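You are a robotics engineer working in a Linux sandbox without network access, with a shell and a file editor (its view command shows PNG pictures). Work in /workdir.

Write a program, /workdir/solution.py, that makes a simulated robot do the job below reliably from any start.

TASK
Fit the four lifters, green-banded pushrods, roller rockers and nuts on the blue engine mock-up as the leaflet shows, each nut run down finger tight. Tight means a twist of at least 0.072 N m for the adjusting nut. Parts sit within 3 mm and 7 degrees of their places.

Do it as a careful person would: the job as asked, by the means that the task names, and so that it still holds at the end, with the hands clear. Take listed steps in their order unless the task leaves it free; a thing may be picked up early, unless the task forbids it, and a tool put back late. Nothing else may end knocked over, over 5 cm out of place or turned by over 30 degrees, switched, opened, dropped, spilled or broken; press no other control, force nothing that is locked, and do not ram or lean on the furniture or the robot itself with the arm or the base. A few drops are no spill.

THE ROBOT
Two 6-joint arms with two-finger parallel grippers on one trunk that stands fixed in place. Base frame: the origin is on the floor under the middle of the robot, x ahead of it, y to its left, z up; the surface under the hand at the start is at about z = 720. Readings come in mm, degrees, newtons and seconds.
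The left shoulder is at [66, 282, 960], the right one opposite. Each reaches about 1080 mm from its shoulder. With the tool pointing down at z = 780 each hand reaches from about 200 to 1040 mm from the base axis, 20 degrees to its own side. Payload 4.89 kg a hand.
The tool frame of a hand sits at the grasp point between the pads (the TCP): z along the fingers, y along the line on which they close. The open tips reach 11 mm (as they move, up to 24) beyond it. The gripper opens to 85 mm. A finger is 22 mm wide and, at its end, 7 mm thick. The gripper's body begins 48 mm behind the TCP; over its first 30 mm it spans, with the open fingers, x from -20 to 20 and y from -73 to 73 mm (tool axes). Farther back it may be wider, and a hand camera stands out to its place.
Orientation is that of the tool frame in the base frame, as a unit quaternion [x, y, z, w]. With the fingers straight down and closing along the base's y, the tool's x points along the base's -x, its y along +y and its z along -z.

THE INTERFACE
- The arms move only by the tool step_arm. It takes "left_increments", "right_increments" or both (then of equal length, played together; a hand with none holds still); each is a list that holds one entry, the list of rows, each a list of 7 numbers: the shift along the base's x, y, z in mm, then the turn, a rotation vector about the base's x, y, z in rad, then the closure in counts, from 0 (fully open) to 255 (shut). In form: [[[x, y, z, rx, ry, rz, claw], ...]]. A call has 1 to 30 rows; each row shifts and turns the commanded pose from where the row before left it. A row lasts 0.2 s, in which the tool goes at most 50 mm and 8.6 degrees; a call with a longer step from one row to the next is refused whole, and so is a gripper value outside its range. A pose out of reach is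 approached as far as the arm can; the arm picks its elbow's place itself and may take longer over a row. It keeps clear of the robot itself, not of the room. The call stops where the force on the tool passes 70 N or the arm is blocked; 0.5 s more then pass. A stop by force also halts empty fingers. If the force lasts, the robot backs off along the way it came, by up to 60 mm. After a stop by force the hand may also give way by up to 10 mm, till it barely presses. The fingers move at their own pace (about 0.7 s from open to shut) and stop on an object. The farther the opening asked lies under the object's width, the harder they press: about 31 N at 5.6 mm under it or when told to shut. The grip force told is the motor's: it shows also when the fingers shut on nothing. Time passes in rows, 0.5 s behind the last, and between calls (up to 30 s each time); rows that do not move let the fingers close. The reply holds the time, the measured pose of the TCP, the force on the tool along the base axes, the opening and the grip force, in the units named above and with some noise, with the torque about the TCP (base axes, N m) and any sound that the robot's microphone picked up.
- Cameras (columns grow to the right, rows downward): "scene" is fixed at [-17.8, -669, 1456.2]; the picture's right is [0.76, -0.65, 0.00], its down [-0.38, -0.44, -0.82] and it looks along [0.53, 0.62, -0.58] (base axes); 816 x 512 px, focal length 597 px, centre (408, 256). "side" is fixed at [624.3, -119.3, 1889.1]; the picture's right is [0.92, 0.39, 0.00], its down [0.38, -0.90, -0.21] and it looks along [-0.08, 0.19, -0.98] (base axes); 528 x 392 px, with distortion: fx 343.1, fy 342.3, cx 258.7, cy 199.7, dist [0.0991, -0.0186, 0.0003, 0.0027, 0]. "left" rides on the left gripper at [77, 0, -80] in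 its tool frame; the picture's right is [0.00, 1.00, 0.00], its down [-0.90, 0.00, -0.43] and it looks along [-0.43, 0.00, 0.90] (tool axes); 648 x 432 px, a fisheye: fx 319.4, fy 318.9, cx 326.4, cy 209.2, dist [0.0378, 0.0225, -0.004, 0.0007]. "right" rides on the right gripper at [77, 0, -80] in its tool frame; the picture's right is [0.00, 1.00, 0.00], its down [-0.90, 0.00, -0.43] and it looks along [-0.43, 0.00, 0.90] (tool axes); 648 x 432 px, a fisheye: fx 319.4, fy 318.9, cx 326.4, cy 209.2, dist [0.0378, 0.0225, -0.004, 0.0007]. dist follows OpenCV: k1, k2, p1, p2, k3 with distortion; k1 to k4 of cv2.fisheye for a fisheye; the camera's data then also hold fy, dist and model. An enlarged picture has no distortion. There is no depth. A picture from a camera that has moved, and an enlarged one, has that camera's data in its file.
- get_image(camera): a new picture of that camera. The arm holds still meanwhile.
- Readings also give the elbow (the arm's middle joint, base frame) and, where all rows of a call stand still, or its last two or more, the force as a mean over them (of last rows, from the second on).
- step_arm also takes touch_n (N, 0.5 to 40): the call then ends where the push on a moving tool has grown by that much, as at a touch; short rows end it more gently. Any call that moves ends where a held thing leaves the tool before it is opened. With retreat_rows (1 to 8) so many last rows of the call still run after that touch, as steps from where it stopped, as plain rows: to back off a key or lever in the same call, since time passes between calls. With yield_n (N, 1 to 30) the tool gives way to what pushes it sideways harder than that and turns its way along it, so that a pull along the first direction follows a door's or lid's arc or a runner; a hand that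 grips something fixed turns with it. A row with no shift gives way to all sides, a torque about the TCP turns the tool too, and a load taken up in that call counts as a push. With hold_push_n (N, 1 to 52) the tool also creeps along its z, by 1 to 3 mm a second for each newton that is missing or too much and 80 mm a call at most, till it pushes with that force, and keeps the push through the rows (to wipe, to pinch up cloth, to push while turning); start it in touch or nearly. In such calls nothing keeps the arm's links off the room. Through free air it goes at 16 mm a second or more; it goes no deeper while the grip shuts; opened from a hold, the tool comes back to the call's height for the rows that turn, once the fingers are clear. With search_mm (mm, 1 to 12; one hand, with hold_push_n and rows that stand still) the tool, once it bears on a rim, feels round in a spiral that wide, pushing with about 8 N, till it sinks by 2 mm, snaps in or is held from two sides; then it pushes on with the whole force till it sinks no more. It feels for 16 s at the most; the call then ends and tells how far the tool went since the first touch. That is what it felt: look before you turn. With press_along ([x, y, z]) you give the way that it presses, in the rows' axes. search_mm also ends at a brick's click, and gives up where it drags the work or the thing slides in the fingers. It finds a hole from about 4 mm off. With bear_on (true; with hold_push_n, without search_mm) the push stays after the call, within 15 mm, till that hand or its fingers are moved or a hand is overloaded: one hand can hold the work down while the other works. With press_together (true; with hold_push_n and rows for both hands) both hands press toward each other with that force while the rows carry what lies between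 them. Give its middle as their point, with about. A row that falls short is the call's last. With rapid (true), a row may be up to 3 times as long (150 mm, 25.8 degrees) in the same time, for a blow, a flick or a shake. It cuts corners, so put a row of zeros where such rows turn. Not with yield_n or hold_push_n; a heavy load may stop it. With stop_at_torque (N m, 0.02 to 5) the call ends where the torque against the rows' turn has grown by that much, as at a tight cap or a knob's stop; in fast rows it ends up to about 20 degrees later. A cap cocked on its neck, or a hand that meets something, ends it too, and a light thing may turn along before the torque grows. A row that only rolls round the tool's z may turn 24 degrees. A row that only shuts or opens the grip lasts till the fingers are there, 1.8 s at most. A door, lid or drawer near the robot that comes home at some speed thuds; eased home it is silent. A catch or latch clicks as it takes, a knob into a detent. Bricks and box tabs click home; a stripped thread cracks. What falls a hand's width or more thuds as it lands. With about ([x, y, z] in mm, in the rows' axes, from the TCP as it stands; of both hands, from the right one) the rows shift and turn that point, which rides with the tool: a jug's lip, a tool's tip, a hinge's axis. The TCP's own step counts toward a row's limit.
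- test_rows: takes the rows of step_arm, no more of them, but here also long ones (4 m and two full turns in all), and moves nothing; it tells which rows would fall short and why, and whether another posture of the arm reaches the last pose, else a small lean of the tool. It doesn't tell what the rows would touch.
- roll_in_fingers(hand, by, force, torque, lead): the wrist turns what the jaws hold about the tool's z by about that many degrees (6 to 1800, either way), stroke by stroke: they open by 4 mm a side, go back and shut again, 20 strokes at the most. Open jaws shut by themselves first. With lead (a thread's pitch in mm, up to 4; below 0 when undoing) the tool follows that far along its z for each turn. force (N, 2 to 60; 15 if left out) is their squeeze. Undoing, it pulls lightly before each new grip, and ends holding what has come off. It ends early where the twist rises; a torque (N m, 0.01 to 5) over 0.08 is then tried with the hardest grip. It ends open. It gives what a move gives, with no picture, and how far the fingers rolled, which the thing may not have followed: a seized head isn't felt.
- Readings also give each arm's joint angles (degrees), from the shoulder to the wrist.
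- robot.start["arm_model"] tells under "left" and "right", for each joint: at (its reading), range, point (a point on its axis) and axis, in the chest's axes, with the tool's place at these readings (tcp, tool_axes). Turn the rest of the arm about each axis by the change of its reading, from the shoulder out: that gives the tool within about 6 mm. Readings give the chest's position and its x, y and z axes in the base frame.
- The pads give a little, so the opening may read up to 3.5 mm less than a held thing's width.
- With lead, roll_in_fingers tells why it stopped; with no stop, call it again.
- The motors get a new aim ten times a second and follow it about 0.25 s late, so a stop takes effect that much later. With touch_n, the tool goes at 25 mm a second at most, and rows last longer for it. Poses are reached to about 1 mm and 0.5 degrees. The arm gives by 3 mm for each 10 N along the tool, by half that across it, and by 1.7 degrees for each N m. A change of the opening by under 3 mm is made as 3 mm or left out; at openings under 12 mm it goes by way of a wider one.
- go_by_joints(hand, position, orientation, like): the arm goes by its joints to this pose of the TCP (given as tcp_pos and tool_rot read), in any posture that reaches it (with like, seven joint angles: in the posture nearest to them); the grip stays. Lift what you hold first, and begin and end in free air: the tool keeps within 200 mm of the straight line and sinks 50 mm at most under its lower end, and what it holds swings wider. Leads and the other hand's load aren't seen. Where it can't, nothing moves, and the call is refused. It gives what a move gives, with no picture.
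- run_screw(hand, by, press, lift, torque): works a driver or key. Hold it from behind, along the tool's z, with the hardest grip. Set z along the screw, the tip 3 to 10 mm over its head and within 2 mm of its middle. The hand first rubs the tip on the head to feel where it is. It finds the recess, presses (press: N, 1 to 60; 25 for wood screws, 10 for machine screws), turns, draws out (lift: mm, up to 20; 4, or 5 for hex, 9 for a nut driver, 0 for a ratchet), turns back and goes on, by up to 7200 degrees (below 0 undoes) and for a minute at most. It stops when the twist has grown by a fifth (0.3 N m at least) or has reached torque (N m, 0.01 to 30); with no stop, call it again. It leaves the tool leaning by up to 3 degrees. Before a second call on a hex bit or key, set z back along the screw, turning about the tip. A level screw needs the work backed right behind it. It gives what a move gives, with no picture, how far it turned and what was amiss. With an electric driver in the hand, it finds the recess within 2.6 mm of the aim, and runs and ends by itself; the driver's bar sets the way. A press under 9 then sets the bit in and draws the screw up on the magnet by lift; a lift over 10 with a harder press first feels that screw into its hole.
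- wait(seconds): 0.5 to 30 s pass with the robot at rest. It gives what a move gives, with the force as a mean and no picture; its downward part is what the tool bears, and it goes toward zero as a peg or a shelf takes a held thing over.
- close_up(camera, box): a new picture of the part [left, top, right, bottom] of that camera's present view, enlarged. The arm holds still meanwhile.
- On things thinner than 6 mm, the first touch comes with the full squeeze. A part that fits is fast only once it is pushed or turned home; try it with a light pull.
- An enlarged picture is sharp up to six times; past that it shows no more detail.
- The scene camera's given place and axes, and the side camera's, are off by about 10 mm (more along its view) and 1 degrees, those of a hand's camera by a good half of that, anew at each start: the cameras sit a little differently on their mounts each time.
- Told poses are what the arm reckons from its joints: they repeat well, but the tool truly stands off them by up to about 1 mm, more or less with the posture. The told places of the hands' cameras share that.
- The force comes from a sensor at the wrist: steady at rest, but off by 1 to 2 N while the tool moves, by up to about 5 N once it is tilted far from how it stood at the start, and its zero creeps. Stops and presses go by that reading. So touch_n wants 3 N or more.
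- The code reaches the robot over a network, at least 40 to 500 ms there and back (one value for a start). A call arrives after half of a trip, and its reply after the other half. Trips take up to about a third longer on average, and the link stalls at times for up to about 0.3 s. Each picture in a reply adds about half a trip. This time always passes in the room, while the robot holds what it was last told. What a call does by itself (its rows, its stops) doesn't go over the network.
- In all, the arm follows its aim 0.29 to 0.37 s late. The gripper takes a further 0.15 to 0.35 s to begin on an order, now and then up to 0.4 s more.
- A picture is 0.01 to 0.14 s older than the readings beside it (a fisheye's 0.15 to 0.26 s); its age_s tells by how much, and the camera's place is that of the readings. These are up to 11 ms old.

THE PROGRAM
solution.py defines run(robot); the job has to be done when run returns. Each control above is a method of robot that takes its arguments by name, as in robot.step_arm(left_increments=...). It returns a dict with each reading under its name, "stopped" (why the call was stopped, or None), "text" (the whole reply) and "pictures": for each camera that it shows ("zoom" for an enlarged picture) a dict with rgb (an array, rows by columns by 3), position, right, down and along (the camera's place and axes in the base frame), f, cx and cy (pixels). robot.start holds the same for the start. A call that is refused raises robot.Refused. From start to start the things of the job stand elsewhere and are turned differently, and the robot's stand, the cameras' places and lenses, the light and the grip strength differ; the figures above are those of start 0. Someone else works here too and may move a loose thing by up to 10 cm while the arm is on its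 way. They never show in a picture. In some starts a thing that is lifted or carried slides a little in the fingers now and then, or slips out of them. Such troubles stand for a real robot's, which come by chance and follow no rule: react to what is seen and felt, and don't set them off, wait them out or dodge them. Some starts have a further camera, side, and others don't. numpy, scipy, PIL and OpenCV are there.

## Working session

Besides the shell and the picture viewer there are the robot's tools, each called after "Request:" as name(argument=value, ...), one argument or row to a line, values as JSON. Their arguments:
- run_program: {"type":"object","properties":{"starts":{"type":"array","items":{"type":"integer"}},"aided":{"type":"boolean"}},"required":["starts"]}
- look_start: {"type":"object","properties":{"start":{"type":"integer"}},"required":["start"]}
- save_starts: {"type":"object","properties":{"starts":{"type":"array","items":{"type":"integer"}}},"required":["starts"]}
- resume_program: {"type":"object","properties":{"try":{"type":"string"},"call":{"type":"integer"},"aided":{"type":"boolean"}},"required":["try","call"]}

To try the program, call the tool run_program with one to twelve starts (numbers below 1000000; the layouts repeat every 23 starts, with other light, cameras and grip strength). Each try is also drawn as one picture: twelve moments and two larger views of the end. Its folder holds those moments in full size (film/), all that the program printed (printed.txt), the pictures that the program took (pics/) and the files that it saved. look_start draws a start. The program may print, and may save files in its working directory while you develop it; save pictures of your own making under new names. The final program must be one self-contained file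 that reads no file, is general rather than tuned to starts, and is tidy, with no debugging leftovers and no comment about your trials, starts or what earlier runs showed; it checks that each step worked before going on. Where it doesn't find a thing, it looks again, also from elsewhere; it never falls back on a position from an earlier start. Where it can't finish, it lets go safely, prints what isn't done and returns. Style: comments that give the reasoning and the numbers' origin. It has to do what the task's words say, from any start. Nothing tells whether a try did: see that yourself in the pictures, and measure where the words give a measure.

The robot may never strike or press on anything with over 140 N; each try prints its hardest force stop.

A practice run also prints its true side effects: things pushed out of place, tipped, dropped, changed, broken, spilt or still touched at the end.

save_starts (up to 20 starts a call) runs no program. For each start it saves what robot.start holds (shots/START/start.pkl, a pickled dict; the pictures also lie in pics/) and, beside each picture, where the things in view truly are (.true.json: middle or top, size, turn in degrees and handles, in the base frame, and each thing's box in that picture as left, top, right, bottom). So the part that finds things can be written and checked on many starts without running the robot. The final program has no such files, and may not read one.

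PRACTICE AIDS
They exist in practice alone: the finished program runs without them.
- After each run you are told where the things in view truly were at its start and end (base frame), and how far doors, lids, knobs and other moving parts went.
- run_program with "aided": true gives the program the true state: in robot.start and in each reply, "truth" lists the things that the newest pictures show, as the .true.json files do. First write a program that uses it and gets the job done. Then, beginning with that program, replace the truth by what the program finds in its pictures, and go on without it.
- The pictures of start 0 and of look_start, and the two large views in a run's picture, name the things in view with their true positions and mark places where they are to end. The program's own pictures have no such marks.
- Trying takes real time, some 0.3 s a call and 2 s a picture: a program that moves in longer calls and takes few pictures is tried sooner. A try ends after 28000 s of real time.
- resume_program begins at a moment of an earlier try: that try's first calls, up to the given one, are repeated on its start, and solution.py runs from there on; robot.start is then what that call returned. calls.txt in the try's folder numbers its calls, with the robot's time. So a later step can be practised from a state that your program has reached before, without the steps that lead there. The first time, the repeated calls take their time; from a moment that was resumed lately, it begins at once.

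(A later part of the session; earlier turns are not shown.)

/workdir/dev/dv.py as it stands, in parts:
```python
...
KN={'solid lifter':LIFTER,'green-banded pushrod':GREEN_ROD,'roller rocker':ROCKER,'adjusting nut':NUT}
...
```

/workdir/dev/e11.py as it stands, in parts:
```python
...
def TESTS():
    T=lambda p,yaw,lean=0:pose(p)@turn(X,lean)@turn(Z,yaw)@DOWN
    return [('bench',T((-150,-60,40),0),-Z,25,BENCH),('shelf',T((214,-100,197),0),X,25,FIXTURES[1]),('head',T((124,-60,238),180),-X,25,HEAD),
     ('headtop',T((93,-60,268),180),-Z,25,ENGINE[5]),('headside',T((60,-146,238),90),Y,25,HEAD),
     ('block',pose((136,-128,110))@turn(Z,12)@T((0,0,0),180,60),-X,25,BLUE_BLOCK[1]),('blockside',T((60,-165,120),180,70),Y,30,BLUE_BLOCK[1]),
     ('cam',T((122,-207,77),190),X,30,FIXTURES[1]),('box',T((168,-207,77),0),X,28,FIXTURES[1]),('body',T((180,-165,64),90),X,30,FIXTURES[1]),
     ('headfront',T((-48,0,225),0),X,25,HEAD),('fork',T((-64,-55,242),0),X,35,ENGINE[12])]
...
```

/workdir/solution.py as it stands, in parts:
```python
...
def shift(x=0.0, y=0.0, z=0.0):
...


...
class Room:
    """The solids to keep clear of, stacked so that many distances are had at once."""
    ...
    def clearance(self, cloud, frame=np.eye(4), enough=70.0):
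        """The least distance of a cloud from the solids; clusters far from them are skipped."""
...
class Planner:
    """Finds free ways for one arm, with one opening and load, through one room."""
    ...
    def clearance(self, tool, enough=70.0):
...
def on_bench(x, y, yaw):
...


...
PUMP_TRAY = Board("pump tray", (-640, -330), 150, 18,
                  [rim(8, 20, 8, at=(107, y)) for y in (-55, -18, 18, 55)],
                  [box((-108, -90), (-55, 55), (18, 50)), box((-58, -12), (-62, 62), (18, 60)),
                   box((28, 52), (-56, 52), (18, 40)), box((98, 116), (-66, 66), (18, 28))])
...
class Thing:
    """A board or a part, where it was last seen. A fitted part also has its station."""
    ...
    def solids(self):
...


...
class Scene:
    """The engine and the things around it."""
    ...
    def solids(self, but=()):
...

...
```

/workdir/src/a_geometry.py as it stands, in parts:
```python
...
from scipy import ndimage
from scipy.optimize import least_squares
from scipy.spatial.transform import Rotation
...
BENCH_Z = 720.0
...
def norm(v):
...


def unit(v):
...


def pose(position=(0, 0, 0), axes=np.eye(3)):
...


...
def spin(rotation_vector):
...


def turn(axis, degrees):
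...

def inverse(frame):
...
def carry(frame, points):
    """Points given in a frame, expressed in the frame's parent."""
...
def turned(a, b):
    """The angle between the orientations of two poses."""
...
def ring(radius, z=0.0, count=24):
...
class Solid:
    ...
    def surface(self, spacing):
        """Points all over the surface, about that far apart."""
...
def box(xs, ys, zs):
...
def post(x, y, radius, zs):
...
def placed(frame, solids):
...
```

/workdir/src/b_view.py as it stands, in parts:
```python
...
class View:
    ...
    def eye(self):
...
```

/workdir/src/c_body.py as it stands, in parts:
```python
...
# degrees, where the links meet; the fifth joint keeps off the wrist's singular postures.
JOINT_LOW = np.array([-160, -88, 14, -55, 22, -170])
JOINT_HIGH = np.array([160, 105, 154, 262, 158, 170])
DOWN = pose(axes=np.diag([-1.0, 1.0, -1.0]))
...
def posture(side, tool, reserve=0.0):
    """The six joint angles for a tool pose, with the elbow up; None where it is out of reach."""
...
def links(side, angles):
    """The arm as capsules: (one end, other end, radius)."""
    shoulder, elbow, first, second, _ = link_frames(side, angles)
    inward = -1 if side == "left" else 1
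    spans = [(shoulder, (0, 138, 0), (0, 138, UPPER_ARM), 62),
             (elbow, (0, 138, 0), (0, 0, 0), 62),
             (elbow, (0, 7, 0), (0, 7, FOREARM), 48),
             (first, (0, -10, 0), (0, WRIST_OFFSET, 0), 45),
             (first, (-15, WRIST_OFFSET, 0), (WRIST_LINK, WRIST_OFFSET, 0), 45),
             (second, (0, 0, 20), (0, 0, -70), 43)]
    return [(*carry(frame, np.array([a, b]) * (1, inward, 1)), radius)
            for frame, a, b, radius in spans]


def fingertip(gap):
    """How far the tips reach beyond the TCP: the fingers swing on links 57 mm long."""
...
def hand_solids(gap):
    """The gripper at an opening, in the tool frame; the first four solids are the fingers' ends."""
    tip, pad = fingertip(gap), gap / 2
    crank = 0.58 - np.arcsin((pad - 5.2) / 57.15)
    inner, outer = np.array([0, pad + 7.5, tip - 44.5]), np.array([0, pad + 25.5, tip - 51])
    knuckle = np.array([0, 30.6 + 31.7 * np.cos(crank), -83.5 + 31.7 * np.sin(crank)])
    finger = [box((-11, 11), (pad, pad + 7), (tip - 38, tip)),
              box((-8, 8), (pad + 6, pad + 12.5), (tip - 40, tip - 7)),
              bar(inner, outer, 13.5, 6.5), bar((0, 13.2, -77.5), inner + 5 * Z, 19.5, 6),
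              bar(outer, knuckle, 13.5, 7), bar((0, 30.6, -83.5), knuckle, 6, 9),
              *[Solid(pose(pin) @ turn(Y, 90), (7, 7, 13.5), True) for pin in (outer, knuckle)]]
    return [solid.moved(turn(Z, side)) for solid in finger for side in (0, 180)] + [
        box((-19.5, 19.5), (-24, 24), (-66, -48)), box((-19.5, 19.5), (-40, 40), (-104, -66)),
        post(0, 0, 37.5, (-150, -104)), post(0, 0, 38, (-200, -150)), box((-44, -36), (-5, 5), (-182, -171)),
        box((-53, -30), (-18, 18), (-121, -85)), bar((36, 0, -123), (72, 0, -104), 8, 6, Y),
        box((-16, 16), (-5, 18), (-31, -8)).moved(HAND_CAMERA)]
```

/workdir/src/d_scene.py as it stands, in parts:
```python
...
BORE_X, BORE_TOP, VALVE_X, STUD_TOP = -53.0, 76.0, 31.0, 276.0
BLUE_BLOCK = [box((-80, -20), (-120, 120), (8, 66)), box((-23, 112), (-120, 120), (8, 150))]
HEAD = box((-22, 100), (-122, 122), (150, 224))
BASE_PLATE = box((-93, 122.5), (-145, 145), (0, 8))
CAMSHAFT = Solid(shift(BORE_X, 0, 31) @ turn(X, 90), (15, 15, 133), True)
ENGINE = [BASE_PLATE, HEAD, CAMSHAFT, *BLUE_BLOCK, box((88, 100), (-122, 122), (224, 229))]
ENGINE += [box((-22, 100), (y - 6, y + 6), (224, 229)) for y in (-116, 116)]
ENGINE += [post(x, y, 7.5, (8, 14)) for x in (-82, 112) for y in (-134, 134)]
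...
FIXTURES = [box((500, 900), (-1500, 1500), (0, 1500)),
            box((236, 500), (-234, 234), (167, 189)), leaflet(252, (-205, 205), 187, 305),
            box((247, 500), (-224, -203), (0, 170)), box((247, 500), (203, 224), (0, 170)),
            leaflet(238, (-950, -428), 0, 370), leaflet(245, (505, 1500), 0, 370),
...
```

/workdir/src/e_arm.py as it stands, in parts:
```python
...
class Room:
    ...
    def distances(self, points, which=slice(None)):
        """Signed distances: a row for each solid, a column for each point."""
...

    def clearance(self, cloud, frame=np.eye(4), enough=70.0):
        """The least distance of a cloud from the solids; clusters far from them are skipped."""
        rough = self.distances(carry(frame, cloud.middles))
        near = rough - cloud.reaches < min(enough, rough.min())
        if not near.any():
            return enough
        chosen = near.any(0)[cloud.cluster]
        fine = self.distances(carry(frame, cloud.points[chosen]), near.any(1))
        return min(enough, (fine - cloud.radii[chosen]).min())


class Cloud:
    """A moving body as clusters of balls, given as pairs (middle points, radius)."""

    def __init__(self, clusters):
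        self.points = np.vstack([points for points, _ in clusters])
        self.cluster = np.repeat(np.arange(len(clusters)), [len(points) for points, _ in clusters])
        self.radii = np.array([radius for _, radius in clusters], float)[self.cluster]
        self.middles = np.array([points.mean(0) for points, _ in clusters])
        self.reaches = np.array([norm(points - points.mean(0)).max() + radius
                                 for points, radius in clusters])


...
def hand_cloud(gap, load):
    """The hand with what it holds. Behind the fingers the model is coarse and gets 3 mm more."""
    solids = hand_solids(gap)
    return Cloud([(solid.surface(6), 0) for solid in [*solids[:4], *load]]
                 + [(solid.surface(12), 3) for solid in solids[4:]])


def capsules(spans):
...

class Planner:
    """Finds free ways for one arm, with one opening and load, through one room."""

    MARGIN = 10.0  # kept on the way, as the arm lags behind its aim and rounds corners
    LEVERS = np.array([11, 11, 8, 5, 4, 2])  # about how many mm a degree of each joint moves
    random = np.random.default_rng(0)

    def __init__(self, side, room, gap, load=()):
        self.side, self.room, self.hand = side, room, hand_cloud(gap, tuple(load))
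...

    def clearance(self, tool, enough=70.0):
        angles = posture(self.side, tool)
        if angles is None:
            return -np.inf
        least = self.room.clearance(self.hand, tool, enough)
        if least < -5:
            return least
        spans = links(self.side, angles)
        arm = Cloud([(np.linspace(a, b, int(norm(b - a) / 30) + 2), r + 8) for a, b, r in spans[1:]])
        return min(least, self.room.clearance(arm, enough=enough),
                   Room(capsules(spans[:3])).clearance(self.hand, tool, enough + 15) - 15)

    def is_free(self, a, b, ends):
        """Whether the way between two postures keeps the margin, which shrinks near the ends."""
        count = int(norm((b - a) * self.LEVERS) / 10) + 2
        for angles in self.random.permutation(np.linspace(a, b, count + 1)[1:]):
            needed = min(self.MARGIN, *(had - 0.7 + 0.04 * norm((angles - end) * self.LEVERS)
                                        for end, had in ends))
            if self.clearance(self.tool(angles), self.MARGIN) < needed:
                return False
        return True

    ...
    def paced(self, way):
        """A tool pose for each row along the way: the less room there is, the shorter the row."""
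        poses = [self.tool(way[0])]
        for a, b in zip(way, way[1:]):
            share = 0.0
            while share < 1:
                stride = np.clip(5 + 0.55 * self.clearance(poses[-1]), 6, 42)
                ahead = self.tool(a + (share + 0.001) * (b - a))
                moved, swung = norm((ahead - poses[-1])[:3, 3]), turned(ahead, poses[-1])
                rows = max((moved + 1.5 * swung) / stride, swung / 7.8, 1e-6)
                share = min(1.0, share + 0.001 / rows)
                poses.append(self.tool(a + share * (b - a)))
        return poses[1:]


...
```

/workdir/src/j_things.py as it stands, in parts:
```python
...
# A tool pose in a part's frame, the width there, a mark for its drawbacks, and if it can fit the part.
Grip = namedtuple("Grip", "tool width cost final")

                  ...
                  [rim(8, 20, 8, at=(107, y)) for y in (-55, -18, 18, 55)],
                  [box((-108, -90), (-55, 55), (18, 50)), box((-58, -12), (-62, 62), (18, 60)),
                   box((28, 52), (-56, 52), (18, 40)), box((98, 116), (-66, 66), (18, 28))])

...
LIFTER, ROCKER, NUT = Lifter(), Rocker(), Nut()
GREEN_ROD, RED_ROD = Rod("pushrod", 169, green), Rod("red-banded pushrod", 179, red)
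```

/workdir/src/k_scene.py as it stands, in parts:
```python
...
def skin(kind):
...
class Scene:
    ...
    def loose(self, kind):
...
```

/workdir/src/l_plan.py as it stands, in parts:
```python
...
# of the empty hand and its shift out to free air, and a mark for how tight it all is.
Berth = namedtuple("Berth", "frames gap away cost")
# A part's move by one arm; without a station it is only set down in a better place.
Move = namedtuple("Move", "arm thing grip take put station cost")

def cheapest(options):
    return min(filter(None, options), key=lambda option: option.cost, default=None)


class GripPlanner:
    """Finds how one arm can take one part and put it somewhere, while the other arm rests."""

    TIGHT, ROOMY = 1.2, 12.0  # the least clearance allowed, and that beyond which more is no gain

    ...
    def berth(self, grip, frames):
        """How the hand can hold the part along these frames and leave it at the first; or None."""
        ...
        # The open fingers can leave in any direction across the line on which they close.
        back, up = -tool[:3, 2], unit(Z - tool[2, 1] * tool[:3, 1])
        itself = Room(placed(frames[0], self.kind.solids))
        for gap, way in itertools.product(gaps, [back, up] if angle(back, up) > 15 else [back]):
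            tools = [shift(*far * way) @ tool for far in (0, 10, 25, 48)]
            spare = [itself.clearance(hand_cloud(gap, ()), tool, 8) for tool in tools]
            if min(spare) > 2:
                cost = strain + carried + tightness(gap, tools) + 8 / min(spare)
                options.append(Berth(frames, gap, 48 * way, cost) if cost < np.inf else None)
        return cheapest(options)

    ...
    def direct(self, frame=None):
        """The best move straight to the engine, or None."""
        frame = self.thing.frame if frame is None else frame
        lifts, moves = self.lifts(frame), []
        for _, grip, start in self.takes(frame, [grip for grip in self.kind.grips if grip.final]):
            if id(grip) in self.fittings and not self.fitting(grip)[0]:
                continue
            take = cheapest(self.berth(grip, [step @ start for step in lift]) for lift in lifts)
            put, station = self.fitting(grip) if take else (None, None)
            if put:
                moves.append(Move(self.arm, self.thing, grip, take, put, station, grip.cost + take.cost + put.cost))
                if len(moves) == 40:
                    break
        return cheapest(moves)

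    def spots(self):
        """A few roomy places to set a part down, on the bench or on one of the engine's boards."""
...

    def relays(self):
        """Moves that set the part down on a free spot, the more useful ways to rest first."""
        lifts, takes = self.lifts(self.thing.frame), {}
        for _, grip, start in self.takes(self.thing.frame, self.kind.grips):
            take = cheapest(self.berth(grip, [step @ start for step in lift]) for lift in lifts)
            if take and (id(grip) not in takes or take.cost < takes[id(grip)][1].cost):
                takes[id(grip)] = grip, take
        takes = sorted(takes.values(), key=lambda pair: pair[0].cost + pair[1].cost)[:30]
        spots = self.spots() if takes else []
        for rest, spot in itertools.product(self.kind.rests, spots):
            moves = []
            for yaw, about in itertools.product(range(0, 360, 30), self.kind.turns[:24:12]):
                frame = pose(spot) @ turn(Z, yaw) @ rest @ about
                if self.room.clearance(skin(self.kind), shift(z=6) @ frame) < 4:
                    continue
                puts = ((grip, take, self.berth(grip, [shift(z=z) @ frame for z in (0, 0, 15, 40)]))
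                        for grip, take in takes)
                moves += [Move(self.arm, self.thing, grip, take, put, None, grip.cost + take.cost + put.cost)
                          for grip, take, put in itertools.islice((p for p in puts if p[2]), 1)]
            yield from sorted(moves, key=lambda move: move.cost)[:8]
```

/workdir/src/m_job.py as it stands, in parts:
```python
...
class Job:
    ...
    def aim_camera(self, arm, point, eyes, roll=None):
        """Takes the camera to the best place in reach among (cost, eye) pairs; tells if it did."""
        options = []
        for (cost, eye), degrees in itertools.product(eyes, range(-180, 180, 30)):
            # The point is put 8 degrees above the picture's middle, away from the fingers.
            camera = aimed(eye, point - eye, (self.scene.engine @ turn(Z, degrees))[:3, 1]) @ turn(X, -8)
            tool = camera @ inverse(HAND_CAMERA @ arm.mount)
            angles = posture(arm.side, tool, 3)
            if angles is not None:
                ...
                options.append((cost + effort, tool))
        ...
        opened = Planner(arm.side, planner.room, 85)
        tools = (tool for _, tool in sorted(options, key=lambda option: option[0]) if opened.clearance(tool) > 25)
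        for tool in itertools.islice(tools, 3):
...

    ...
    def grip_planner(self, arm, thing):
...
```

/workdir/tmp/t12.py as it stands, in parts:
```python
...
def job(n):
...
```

```bash
cd /workdir && sed -i "s/T((122,-207,77),190)/T((122,-207,77),170)/; s/pose((136,-128,110))@turn(Z,12)@T((0,0,0),180,60)/T((136,-128,110),0,60)/" dev/e11.py && sed -i 's/22, -170\]/22, -173]/; s/158, 170\]/158, 173]/' src/c_body.py && cat src/*.py dev/e11.py > solution.py && python - <<'E'
exec(open('solution.py').read())
E=on_bench(518,20,0);sc=Scene(E);sc.things=[Thing(PUMP_TRAY,E@shift(40,-495))];p=Planner('right',Room(sc.solids()),0)
print([(n,round(float(p.clearance(E@t)),0)) for n,t,d,f,s in TESTS()][5:8])
E
```

```text
[('block', 12.0), ('blockside', 20.0), ('cam', 15.0)]
```

Request:
run_program(
  starts=[0],
  aided=true,
)

```text
start 0: the program ran to its end; ended at 247 s after 81 calls; force stops 0; side effects: none; picture: runs/018_start0/film.png
truly, at the start (base frame, mm): solid lifter middle [396.0, 212.0, 731.0], turned -102.0 degrees; green-banded pushrod middle [620.0, 316.0, 809.0], turned -93.0 degrees; roller rocker middle [611.0, -148.0, 741.0], turned 92.0 degrees; solid lifter middle [362.0, 354.0, 745.0], turned 62.0 degrees; green-banded pushrod middle [615.0, 220.0, 809.0], turned -93.0 degrees; roller rocker middle [480.0, -376.0, 739.0], turned 15.0 degrees; solid lifter middle [586.0, 353.0, 745.0], turned 37.0 degrees; green-banded pushrod middle [685.0, 313.0, 809.0], turned -93.0 degrees; roller rocker middle [706.0, -55.0, 739.0], turned 163.0 degrees; solid lifter middle [439.0, 310.0, 745.0], turned -71.0 degrees; green-banded pushrod middle [682.0, 265.0, 809.0], turned -93.0 degrees; roller rocker middle [713.0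, -161.0, 739.0], turned 137.0 degrees; adjusting nut middle [382.0, -144.0, 728.0], turned -13.0 degrees; adjusting nut middle [697.0, -304.0, 728.0], turned -57.0 degrees; adjusting nut middle [416.0, -310.0, 740.0], turned -107.0 degrees; adjusting nut middle [650.0, -342.0, 728.0], turned -44.0 degrees
truly, at the end (base frame, mm): solid lifter middle [396.0, 212.0, 731.0], turned -102.0 degrees; green-banded pushrod middle [620.0, 316.0, 809.0], turned -93.0 degrees; roller rocker middle [625.0, -146.0, 741.0], turned 105.0 degrees; solid lifter middle [362.0, 354.0, 745.0], turned 62.0 degrees; green-banded pushrod middle [615.0, 220.0, 809.0], turned -93.0 degrees; roller rocker middle [480.0, -376.0, 739.0], turned 15.0 degrees; solid lifter middle [586.0, 353.0, 745.0], turned 37.0 degrees; green-banded pushrod middle [685.0, 313.0, 809.0], turned -93.0 degrees; roller rocker middle [706.0, -55.0, 739.0], turned 163.0 degrees; solid lifter middle [439.0, 310.0, 745.0], turned -71.0 degrees; green-banded pushrod middle [682.0, 265.0, 809.0], turned -93.0 degrees; roller rocker middle [749.0, -162.0, 739.0], turned 148.0 degrees; adjusting nut middle [382.0, -144.0, 728.0], turned -13.0 degrees; adjusting nut middle [697.0, -304.0, 728.0], turned -57.0 degrees; adjusting nut middle [416.0, -310.0, 740.0], turned -107.0 degrees; adjusting nut middle [650.0, -342.0, 728.0], turned -44.0 degrees
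bench True -0.3 0; shelf True -6.3 0; head True -0.6 1; headtop True 4.3 0; headside True -2.3 1; block True 0.4 5; blockside True -1.4 4; cam True -5.1 0; box True -5.9 1; body True 0.5 1; headfront True -0.1 1; fork True -1.3 1; [517.8  20.8 719.4]
```

```bash
cd /workdir && python - <<'E'
def sub(f,*pairs):
    s=open(f).read()
    for a,b in zip(pairs[::2],pairs[1::2]):
        assert s.count(a)==1,(f,a,s.count(a));s=s.replace(a,b)
    open(f,'w').write(s)
def cut(f,a,b,new):
    s=open(f).read();i=s.index(a);j=s.index(b,i) if b else len(s);open(f,'w').write(s[:i]+new+s[j:])
import inspect
open('dev/ed.py','w').write('''def sub(f,*pairs):
    f='/workdir/src/'+f+'.py';s=open(f).read()
    for a,b in zip(pairs[::2],pairs[1::2]):
        assert s.count(a)==1,(f,a,s.count(a));s=s.replace(a,b)
    open(f,'w').write(s)
def cut(f,a,b,new):
    f='/workdir/src/'+f+'.py';s=open(f).read();i=s.index(a);j=s.index(b,i) if b else len(s);open(f,'w').write(s[:i]+new+s[j:])
''')
exec(open('dev/ed.py').read())
sub('c_body','post(0, 0, 37.5, (-150, -104)), post(0, 0, 38, (-200, -150)), box((-44, -36), (-5, 5), (-182, -171)),','post(0, 0, 41, (-150, -104)), post(0, 0, 41, (-200, -150)),',
 '(second, (0, 0, 20), (0, 0, -70), 43)]','(second, (0, 0, 20), (0, 0, -30), 40)]')
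sub('d_scene','box((-23, 112), (-120, 120), (8, 150))','box((-23, 111), (-119, 119), (8, 150))','HEAD = box((-22, 100), (-122, 122), (150, 224))','HEAD = box((-22, 100), (-120, 120), (150, 224))',
 'box((88, 100), (-122, 122), (224, 229))','box((88, 100), (-120, 120), (224, 234))','(y - 6, y + 6), (224, 229)) for y in (-116, 116)','(y - 6, y + 6), (224, 234)) for y in (-114, 114)',
 'box((236, 500), (-234, 234), (167, 189))','box((240, 500), (-231, 231), (168, 187))','box((247, 500), (-224, -203), (0, 170)), box((247, 500), (203, 224), (0, 170))','box((249, 500), (-222, -203), (0, 170)), box((249, 500), (203, 222), (0, 170))')
sub('j_things','''[box((-108, -90), (-55, 55), (18, 50)), box((-58, -12), (-62, 62), (18, 60)),
                   box((28, 52), (-56, 52), (18, 40)), box((98, 116), (-66, 66), (18, 28))])''','''[box((-107, -93), (-52, 52), (18, 47)), *[post(-35, y, 21, (18, 59)) for y in (-37, 37)],
                   box((30, 50), (-50, 50), (18, 32)), box((97, 116), (-64, 64), (18, 31))])''',
 'Grip = namedtuple("Grip", "tool width cost final")','Grip = namedtuple("Grip", "tool width cost final slack", defaults=[3.5])')
cut('e_arm','    def clearance(self, cloud','class Cloud','''    def gaps(self, cloud, frame, enough):
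        """How far each cluster of a cloud is from the solids; those far from them are skipped."""
        near = self.distances(carry(frame, cloud.middles)) - cloud.reaches < enough
        result = np.full(len(cloud.points), float(enough))
        if near.any():
            chosen = near.any(0)[cloud.cluster]
            fine = self.distances(carry(frame, cloud.points[chosen]), near.any(1))
            result[chosen] = np.minimum(fine.min(0) - cloud.radii[chosen], enough)
        return np.minimum.reduceat(result, cloud.starts)

    def clearance(self, cloud, frame=np.eye(4), enough=15.0):
        return self.gaps(cloud, frame, enough).min()


''')
sub('e_arm','''        self.radii = np.array([radius''','''        self.starts = np.searchsorted(self.cluster, np.arange(len(clusters)))
        self.radii = np.array([radius''','coarse and gets 3 mm more','coarse and gets 2 mm more','(solid.surface(12), 3)','(solid.surface(12), 2)')
cut('e_arm','    def clearance(self, tool','    def is_free','''    def gaps(self, tool, enough):
        """How much room each piece of the hand and arm has; None if sunk in or out of reach."""
        angles = posture(self.side, tool)
        hand = None if angles is None else self.room.gaps(self.hand, tool, enough)
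        if hand is None:
            return None
        spans = links(self.side, angles)
        arm = Cloud([(np.linspace(a, b, int(norm(b - a) / 30) + 2), r + 8) for a, b, r in spans[1:]])
        itself = Room(capsules(spans[:3])).clearance(self.hand, tool, enough + 15) - 15
        return np.concatenate([hand, self.room.gaps(arm, np.eye(4), enough), [itself]])

    def clearance(self, tool, enough=15.0):
        gaps = self.gaps(tool, enough)
        return -np.inf if gaps is None else gaps.min()

    def can_rise(self, tool):
        """Whether the way straight up, to above the engine, is free."""
        had = self.clearance(tool)
        return all(self.clearance(shift(z=rise) @ tool) > min(self.MARGIN, had - 0.7 + 0.05 * rise)
                   for rise in self.random.permutation(np.arange(10, BENCH_Z + 290 - tool[2, 3], 15)))

    def drawn_out(self, tool, pull):
        """The poses through which the hand goes if it is pulled one way while all things repel it.

        Gives them with a mark for how tight it was, or None if the hand does not come free.
        """
        def nudged(tool, step):  # turns are about the hand's middle, and count in mm at its rim
            middle = carry(tool, -80 * Z)
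            return pose(middle + step[:3], spin(step[3:] / 80)) @ shift(*-middle) @ tool

        poses, cost, least = [tool], 0.0, np.minimum(self.gaps(tool, 12) - 0.5, 1)
        for count in range(120):
            gaps, *probes = [self.gaps(nudged(poses[-1], step), 12) for step in 0.5 * np.eye(7, 6, -1)]
            is_stuck = count > 8 and norm((poses[-1] - poses[-8])[:3, 3]) + turned(poses[-1], poses[-8]) < 3
            if is_stuck or any(g is None for g in (gaps, *probes)) or np.any(gaps < least):
                break
            if count % 4 == 3 and self.can_rise(poses[-1]):
                return WayOut(poses, cost)
            slopes, weights = 2 * (np.array(probes) - gaps), 3 / np.maximum(gaps, 1)
            step = np.linalg.solve(np.eye(6) + slopes * weights @ slopes.T, pull + slopes * weights @ (12 - gaps))
            poses.append(nudged(poses[-1], step * min(0.7, 4 / norm(step))))
            cost += weights.max() ** 2
        return None

    def way_out(self, tool):
        """Tool poses that lead out of a tight place to where the hand can rise freely; or None."""
        if self.can_rise(tool):
            return [tool]
        pulls = np.pad(5 * unit([Z, *ring(1, 0.4, 8)]), ((0, 0), (0, 3))) if self.clearance(tool) > -9 else []
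        way = cheapest(self.drawn_out(tool, pull) for pull in pulls)
        return way and way.poses

''')
sub('e_arm','''class Planner:''','''def cheapest(options):
    return min(filter(None, options), key=lambda option: option.cost, default=None)


WayOut = namedtuple("WayOut", "poses cost")


class Planner:''','self.clearance(poses[-1]), 6, 42','self.clearance(poses[-1], 70), 6, 42','None if sunk in or out of reach','None if out of reach')
sub('l_plan','''def cheapest(options):
    return min(filter(None, options), key=lambda option: option.cost, default=None)


''','')
sub('m_job','opened.clearance(tool) > 25','opened.clearance(tool, 26) > 25')
cut('l_plan','    def relays(self):',None,'''    def is_open(self, grip, take):
        """Whether the empty hand can get to a berth, and the full one away from it."""
        side, load = self.arm.side, placed(inverse(grip.tool), self.kind.solids)
        empty = Planner(side, Room(self.solids + placed(take.lies, self.kind.solids)), take.gap)
        return (empty.way_out(shift(*take.away) @ take.frames[0] @ grip.tool)
                and Planner(side, self.room, grip.width, load).way_out(take.frames[-1] @ grip.tool))

    def pinch(self, yaws):
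        """A makeshift grip, with its berth, on a part that no proper grip reaches; or None.

        The hand may come at any turn within a span, lean, and stand off to one side: the closing
        fingers turn the part and push it to their middle. The roomiest such pose is searched for.
        """
        side, thing = self.arm.side, self.thing
        room, points = Room(self.solids + thing.solids), carry(thing.frame, skin(self.kind).points)
        is_tall = np.ptp(points[:, 2]) > 1.5 * np.ptp(points[:, :2], axis=0).max()

        def unpack(x):
            yaw, slant, tilt, across, aside, depth, gap = x
            tool = pose(thing.middle + 10 * is_tall * Z) @ turn(Z, yaw) @ turn(X, slant) @ turn(Y, tilt) @ DOWN
            tool = tool @ shift(across, aside, depth - fingertip(25))
            local = carry(inverse(tool), points)
            ys = local[(np.abs(local[:, 0]) < 11) & (local[:, 2] < fingertip(25)), 1]
            return tool, 5 * round(gap / 5), 5 * round(np.ptp(ys) / 5), (ys.min() + ys.max()) / 2

        def spare(x):
            tool, gap, width, _ = unpack(x)
            return max(-99, min(Planner(side, room, gap).clearance(tool, 8),
                                *(self.room.clearance(hand_cloud(g, ()), tool, 8) for g in (15, width))))

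        def drawback(x):
            return np.abs(x) @ (0, 0.08, 0.02, 0.15, 0.08, 0, 0.01) + 8 / x[5] + unpack(x)[2] / 20 - spare(x)

        aside = 1 if is_tall else 25
        bounds = [yaws, (-14, 14), (-60, 60), (-7, 7), (-aside, aside), (2, 12), (25, 85)]
        best = differential_evolution(drawback, bounds, popsize=6, maxiter=35, polish=False, seed=Planner.random)
        if spare(best.x) < self.TIGHT:
            return None
        tool, gap, width, middle = unpack(best.x)
        frame = shift(*-middle * tool[:3, 1]) @ thing.frame
        return (Grip(inverse(frame) @ tool, width, 15, False, width - 7),
                Berth([frame, shift(z=3) @ frame], gap, 0 * Z, best.fun, thing.frame))

    def set_downs(self, takes, rests):
        """Moves that set the part down on a free spot, from (grip, berth) pairs and ways to rest."""
        for rest, spot in itertools.product(rests, self.spots() if takes else []):
            moves = []
            for yaw, about in itertools.product(range(0, 360, 30), self.kind.turns[:24:12]):
                frame = pose(spot) @ turn(Z, yaw) @ rest @ about
                if self.room.clearance(skin(self.kind), shift(z=6) @ frame) < 4:
                    continue
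                puts = ((grip, take, self.berth(grip, [shift(z=z) @ frame for z in (0, 0, 15, 40)]))
                        for grip, take in takes)
                moves += [Move(self.arm, self.thing, grip, take, put, None, grip.cost + take.cost + put.cost)
                          for grip, take, put in itertools.islice((p for p in puts if p[2]), 1)]
            yield from sorted(moves, key=lambda move: move.cost)[:8]

    def relays(self):
        """Moves with a proper grip that set the part down, the more useful ways to rest first."""
        lifts, takes = self.lifts(self.thing.frame), {}
        for _, grip, start in self.takes(self.thing.frame, self.kind.grips):
            take = cheapest(self.berth(grip, [step @ start for step in lift]) for lift in lifts)
            if take and (id(grip) not in takes or take.cost < takes[id(grip)][1].cost):
                takes[id(grip)] = grip, take
        takes = sorted(takes.values(), key=lambda pair: pair[0].cost + pair[1].cost)[:30]
        return self.set_downs(takes, self.kind.rests)

    def rescue(self):
        """A move with a makeshift grip that sets the part down as it lies, but in the open; or None."""
        thing = self.thing
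        rest = shift(*-thing.middle[:2], -carry(thing.frame, skin(self.kind).points)[:, 2].min()) @ thing.frame
        pinches = filter(None, (self.pinch((yaw, yaw + 60)) for yaw in range(0, 360, 60)))
        moves = (move for pinch in sorted(pinches, key=lambda pinch: pinch[1].cost) if self.is_open(*pinch)
                 for move in self.set_downs([pinch], [rest]))
        return next(moves, None)
''')
sub('l_plan','"frames gap away cost"','"frames gap away cost lies"','Berth(frames, gap, 48 * way, cost)','Berth(frames, gap, 48 * way, cost, frames[0])',
'''        return cheapest(moves)

    def spots''','''        moves.sort(key=lambda move: move.cost)
        return next((move for move in moves[:9:3] if self.is_open(move.grip, move.take)), None)

    def spots''')
sub('a_geometry','import least_squares','import differential_evolution, least_squares')
E
cat > tmp/t17.py <<'E'
__name__='x';exec(open('tmp/t12.py').read())
A=load('tmp/truths.pkl')
def truthframe(t):
    K=KN[t['name']]
    if K is ROCKER:
        R=turn(Z,t['yaw']+180)@(turn(Y,t['tilt']) if abs(t['tilt']-85)>20 else turn(X,t['tilt']))
        return pose(t['centre'])@R@shift(*-K.middle)
    return pose(t['centre'])@turn(Z,t['yaw'])@turn(Y,t['tilt'])
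def tjob(n):
    E,T=A[n];have=os.path.exists(f'tmp/stock{n}.pkl');j=job(n if have else 0);sc=j.scene
    if not have:
        sc.things=[Thing(t.kind,E@inverse(sc.engine)@t.frame) for t in sc.things if isinstance(t.kind,Board)];sc.engine=E
        for a in j.arms:a.engine=E
    sc.engine[2,3]=720
    keep=[t for t in sc.things if isinstance(t.kind,Board) or t.kind is RED_ROD]
    for t in keep:
        if isinstance(t.kind,Board): t.frame[2,3]=720
    for t in T:
        c=[h for h in sc.things if h.kind is KN[t['name']] and norm(h.middle-t['centre'])<12]
        keep.append(Thing(c[0].kind,shift(*(t['centre']-c[0].middle))@c[0].frame) if c else Thing(KN[t['name']],truthframe(t)))
    sc.things=keep;return j
if sys.argv[1]=='c':
  for n in map(int,sys.argv[2:]):
    j=tjob(n);sc=j.scene
    for K in (LIFTER,GREEN_ROD,ROCKER,NUT):
      for th in sorted(sc.loose(K),key=lambda t:-abs(carry(inverse(sc.engine),t.middle)[1])):
        p=carry(inverse(sc.engine),th.middle)
        if p[0]>105 and abs(p[1])<200:
            o=[]
            for a in j.arms:
                g=j.grip_planner(a,th);t0=time.time();m=g.direct()
                if m: o.append(f'{a.side[0]}D{m.cost:.0f}');continue
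                m=g.rescue()
                if m:
                    tool=m.take.frames[0]@m.grip.tool;P=Planner(a.side,Room(g.solids+th.solids),m.take.gap);w=P.way_out(tool)
                    o.append(f"{a.side[0]}P{m.take.cost:.1f} w{m.grip.width} g{m.take.gap} c{P.clearance(tool):.1f} way{len(w)}/{min(P.clearance(t) for t in w):.1f}")
                else: o.append(a.side[0]+'-')
                o[-1]+=f' {time.time()-t0:.0f}s'
            print(n,K.name,p.round().astype(int),*o,sep=' | ',flush=True)
        sc.things.remove(th)
E
export OMP_NUM_THREADS=1; timeout 550 python tmp/t17.py c 0 7 & timeout 550 python tmp/t17.py c 1; wait
```

```text
1 | lifter | [168 158  25] | lP-5.9 w20 g40 c8.4 way4/8.4 18s | rP-5.8 w20 g45 c8.4 way4/8.4 23s
0 | rocker | [ 195 -181   19] | lP-2.1 w30 g80 c7.9 way16/7.9 29s | rP-4.8 w30 g60 c8.0 way12/8.0 27s
1 | rocker | [187  27  19] | lP1.2 w50 g65 c4.3 way76/4.3 31s | rP1.2 w30 g80 c5.1 way84/3.4 38s
0 | rocker | [188 -75  19] | lP1.0 w45 g80 c5.4 way44/4.2 31s | rP-2.2 w45 g70 c8.1 way28/5.9 31s
1 | nut | [ 167 -144    8] | l- 11s | rD10
1 | nut | [ 206 -123    8] | l- 7s | rD10
7 | rocker | [168 -70  19] | l- 22s | rP-1.6 w30 g45 c5.9 way32/5.9 38s
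7 | rocker | [162 -13  19] | l- 17s | rP-3.9 w25 g45 c8.0 way100/4.2 36s
```

```bash
cd /workdir && export OMP_NUM_THREADS=1; (python tmp/t17.py c 2 3 5 6 9 10 11 12 > tmp/c1.log 2>&1 & python tmp/t17.py c 13 14 16 17 18 20 21 22 > tmp/c2.log 2>&1; wait) & sleep 570; cat tmp/c1.log tmp/c2.log
```

```text
2 | lifter | [154 194  25] | lP-4.7 w25 g40 c8.0 way4/7.4 22s | rP-4.5 w20 g40 c8.1 way116/3.1 35s
2 | rocker | [183   2  19] | lP-0.8 w30 g60 c6.1 way56/5.2 34s | rP-1.6 w30 g75 c7.4 way92/6.8 37s
2 | nut | [ 114 -167    8] | lP5.2 w45 g70 c1.8 way12/1.8 27s | rP3.1 w45 g55 c2.3 way4/2.3 23s
3 | lifter | [156 186  25] | lP-5.8 w20 g40 c8.3 way4/7.8 20s | r- 13s
3 | rocker | [ 163 -138   19] | lP-3.7 w40 g70 c8.2 way36/6.4 32s | rP-4.9 w30 g55 c9.5 way32/4.4 28s
3 | rocker | [180 -43  19] | lP-1.6 w30 g80 c7.9 way80/6.0 34s | rP-1.8 w30 g70 c7.8 way92/5.2 24s
5 | rocker | [ 175 -184   19] | l- 12s | rD7
5 | nut | [161 -75   8] | l- 13s | rP4.0 w35 g70 c2.3 way80/2.3 31s
6 | lifter | [161 137  25] | lD9 | rD9
6 | nut | [ 138 -149    8] | l- 11s | rP2.0 w15 g80 c2.6 way4/2.6 28s
9 | rocker | [ 162 -181   19] | l- 14s | rP-2.1 w45 g65 c8.2 way4/8.2 20s
9 | rocker | [206   0  17] | lP2.1 w30 g75 c4.2 way92/4.2 32s | r- 14s
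10 | rocker | [ 189 -175   19] | l- 0s | rP-3.4 w25 g40 c6.6 way8/1.9 24s
13 | rocker | [ 156 -127   19] | l- 1s | rD8
14 | rocker | [ 187 -176   19] | lP-1.4 w30 g85 c7.7 way16/6.4 30s | rD11
16 | rocker | [159 -60  19] | lP-2.6 w55 g85 c8.0 way116/5.5 34s | rP-3.2 w35 g55 c8.0 way60/6.6 38s
17 | rocker | [ 181 -180   19] | l- 10s | rP-5.5 w25 g45 c9.1 way4/8.6 25s
17 | rocker | [201 -17  19] | lP0.6 w30 g80 c5.5 way100/4.0 21s | rP-2.4 w40 g75 c8.7 way64/5.8 28s
17 | nut | [ 198 -122    8] | l- 12s | rP2.9 w35 g50 c4.0 way20/4.0 33s
18 | lifter | [177 199  25] | lD9 | r- 8s
18 | rocker | [ 199 -164   19] | lP-0.9 w35 g80 c6.5 way24/6.5 28s | rP-4.9 w25 g50 c7.9 way20/7.9 27s
20 | lifter | [160 103  25] | lP-5.7 w20 g40 c8.1 way16/7.0 29s | rP-5.4 w20 g40 c8.0 way24/6.5 40s
20 | rocker | [ 170 -111   19] | l- 10s | rD11
20 | nut | [153 -55   8] | l- 15s | rP3.8 w45 g55 c3.9 way84/3.8 29s
21 | lifter | [151 160  25] | lD8 | r- 14s
21 | rocker | [ 222 -177   19] | l- 14s | rP-2.8 w55 g75 c8.9 way8/8.9 23s
21 | rocker | [209 -43  19] | lP-1.2 w65 g85 c8.2 way76/5.8 32s | rP-2.7 w50 g75 c9.2 way52/6.5 33s
```

```bash
cd /workdir && tail -n +14 tmp/c1.log; tail -n +15 tmp/c2.log; ls runs/016_start0 runs/016_start0/pics | head -20 | tr '\n' ' '; ls runs/016_start0/pics/*.png | wc -l; du -sh runs; df -h . | tail -1; grep -h -i "roll" runs/011_start0/printed.txt | cut -c1-220 | head -8
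```

```text
10 | rocker | [ 169 -121   13] | l- 10s | rP0.1 w45 g75 c8.0 way36/6.1 35s
22 | lifter | [143 164  25] | lD8 | rP-3.7 w20 g40 c7.2 way20/6.1 29s
runs/016_start0: calls.txt film film.png pics printed.txt solution.py survey.pkl  runs/016_start0/pics: 000_left.json 000_left.png 000_right.json 000_right.png 000_scene.json 000_scene.png 000_side.json 000_side.png 004_zoom.json 004_zoom.png 44
2.2G	runs
/dev/vda        252G  4.0G   78G   5% /
```

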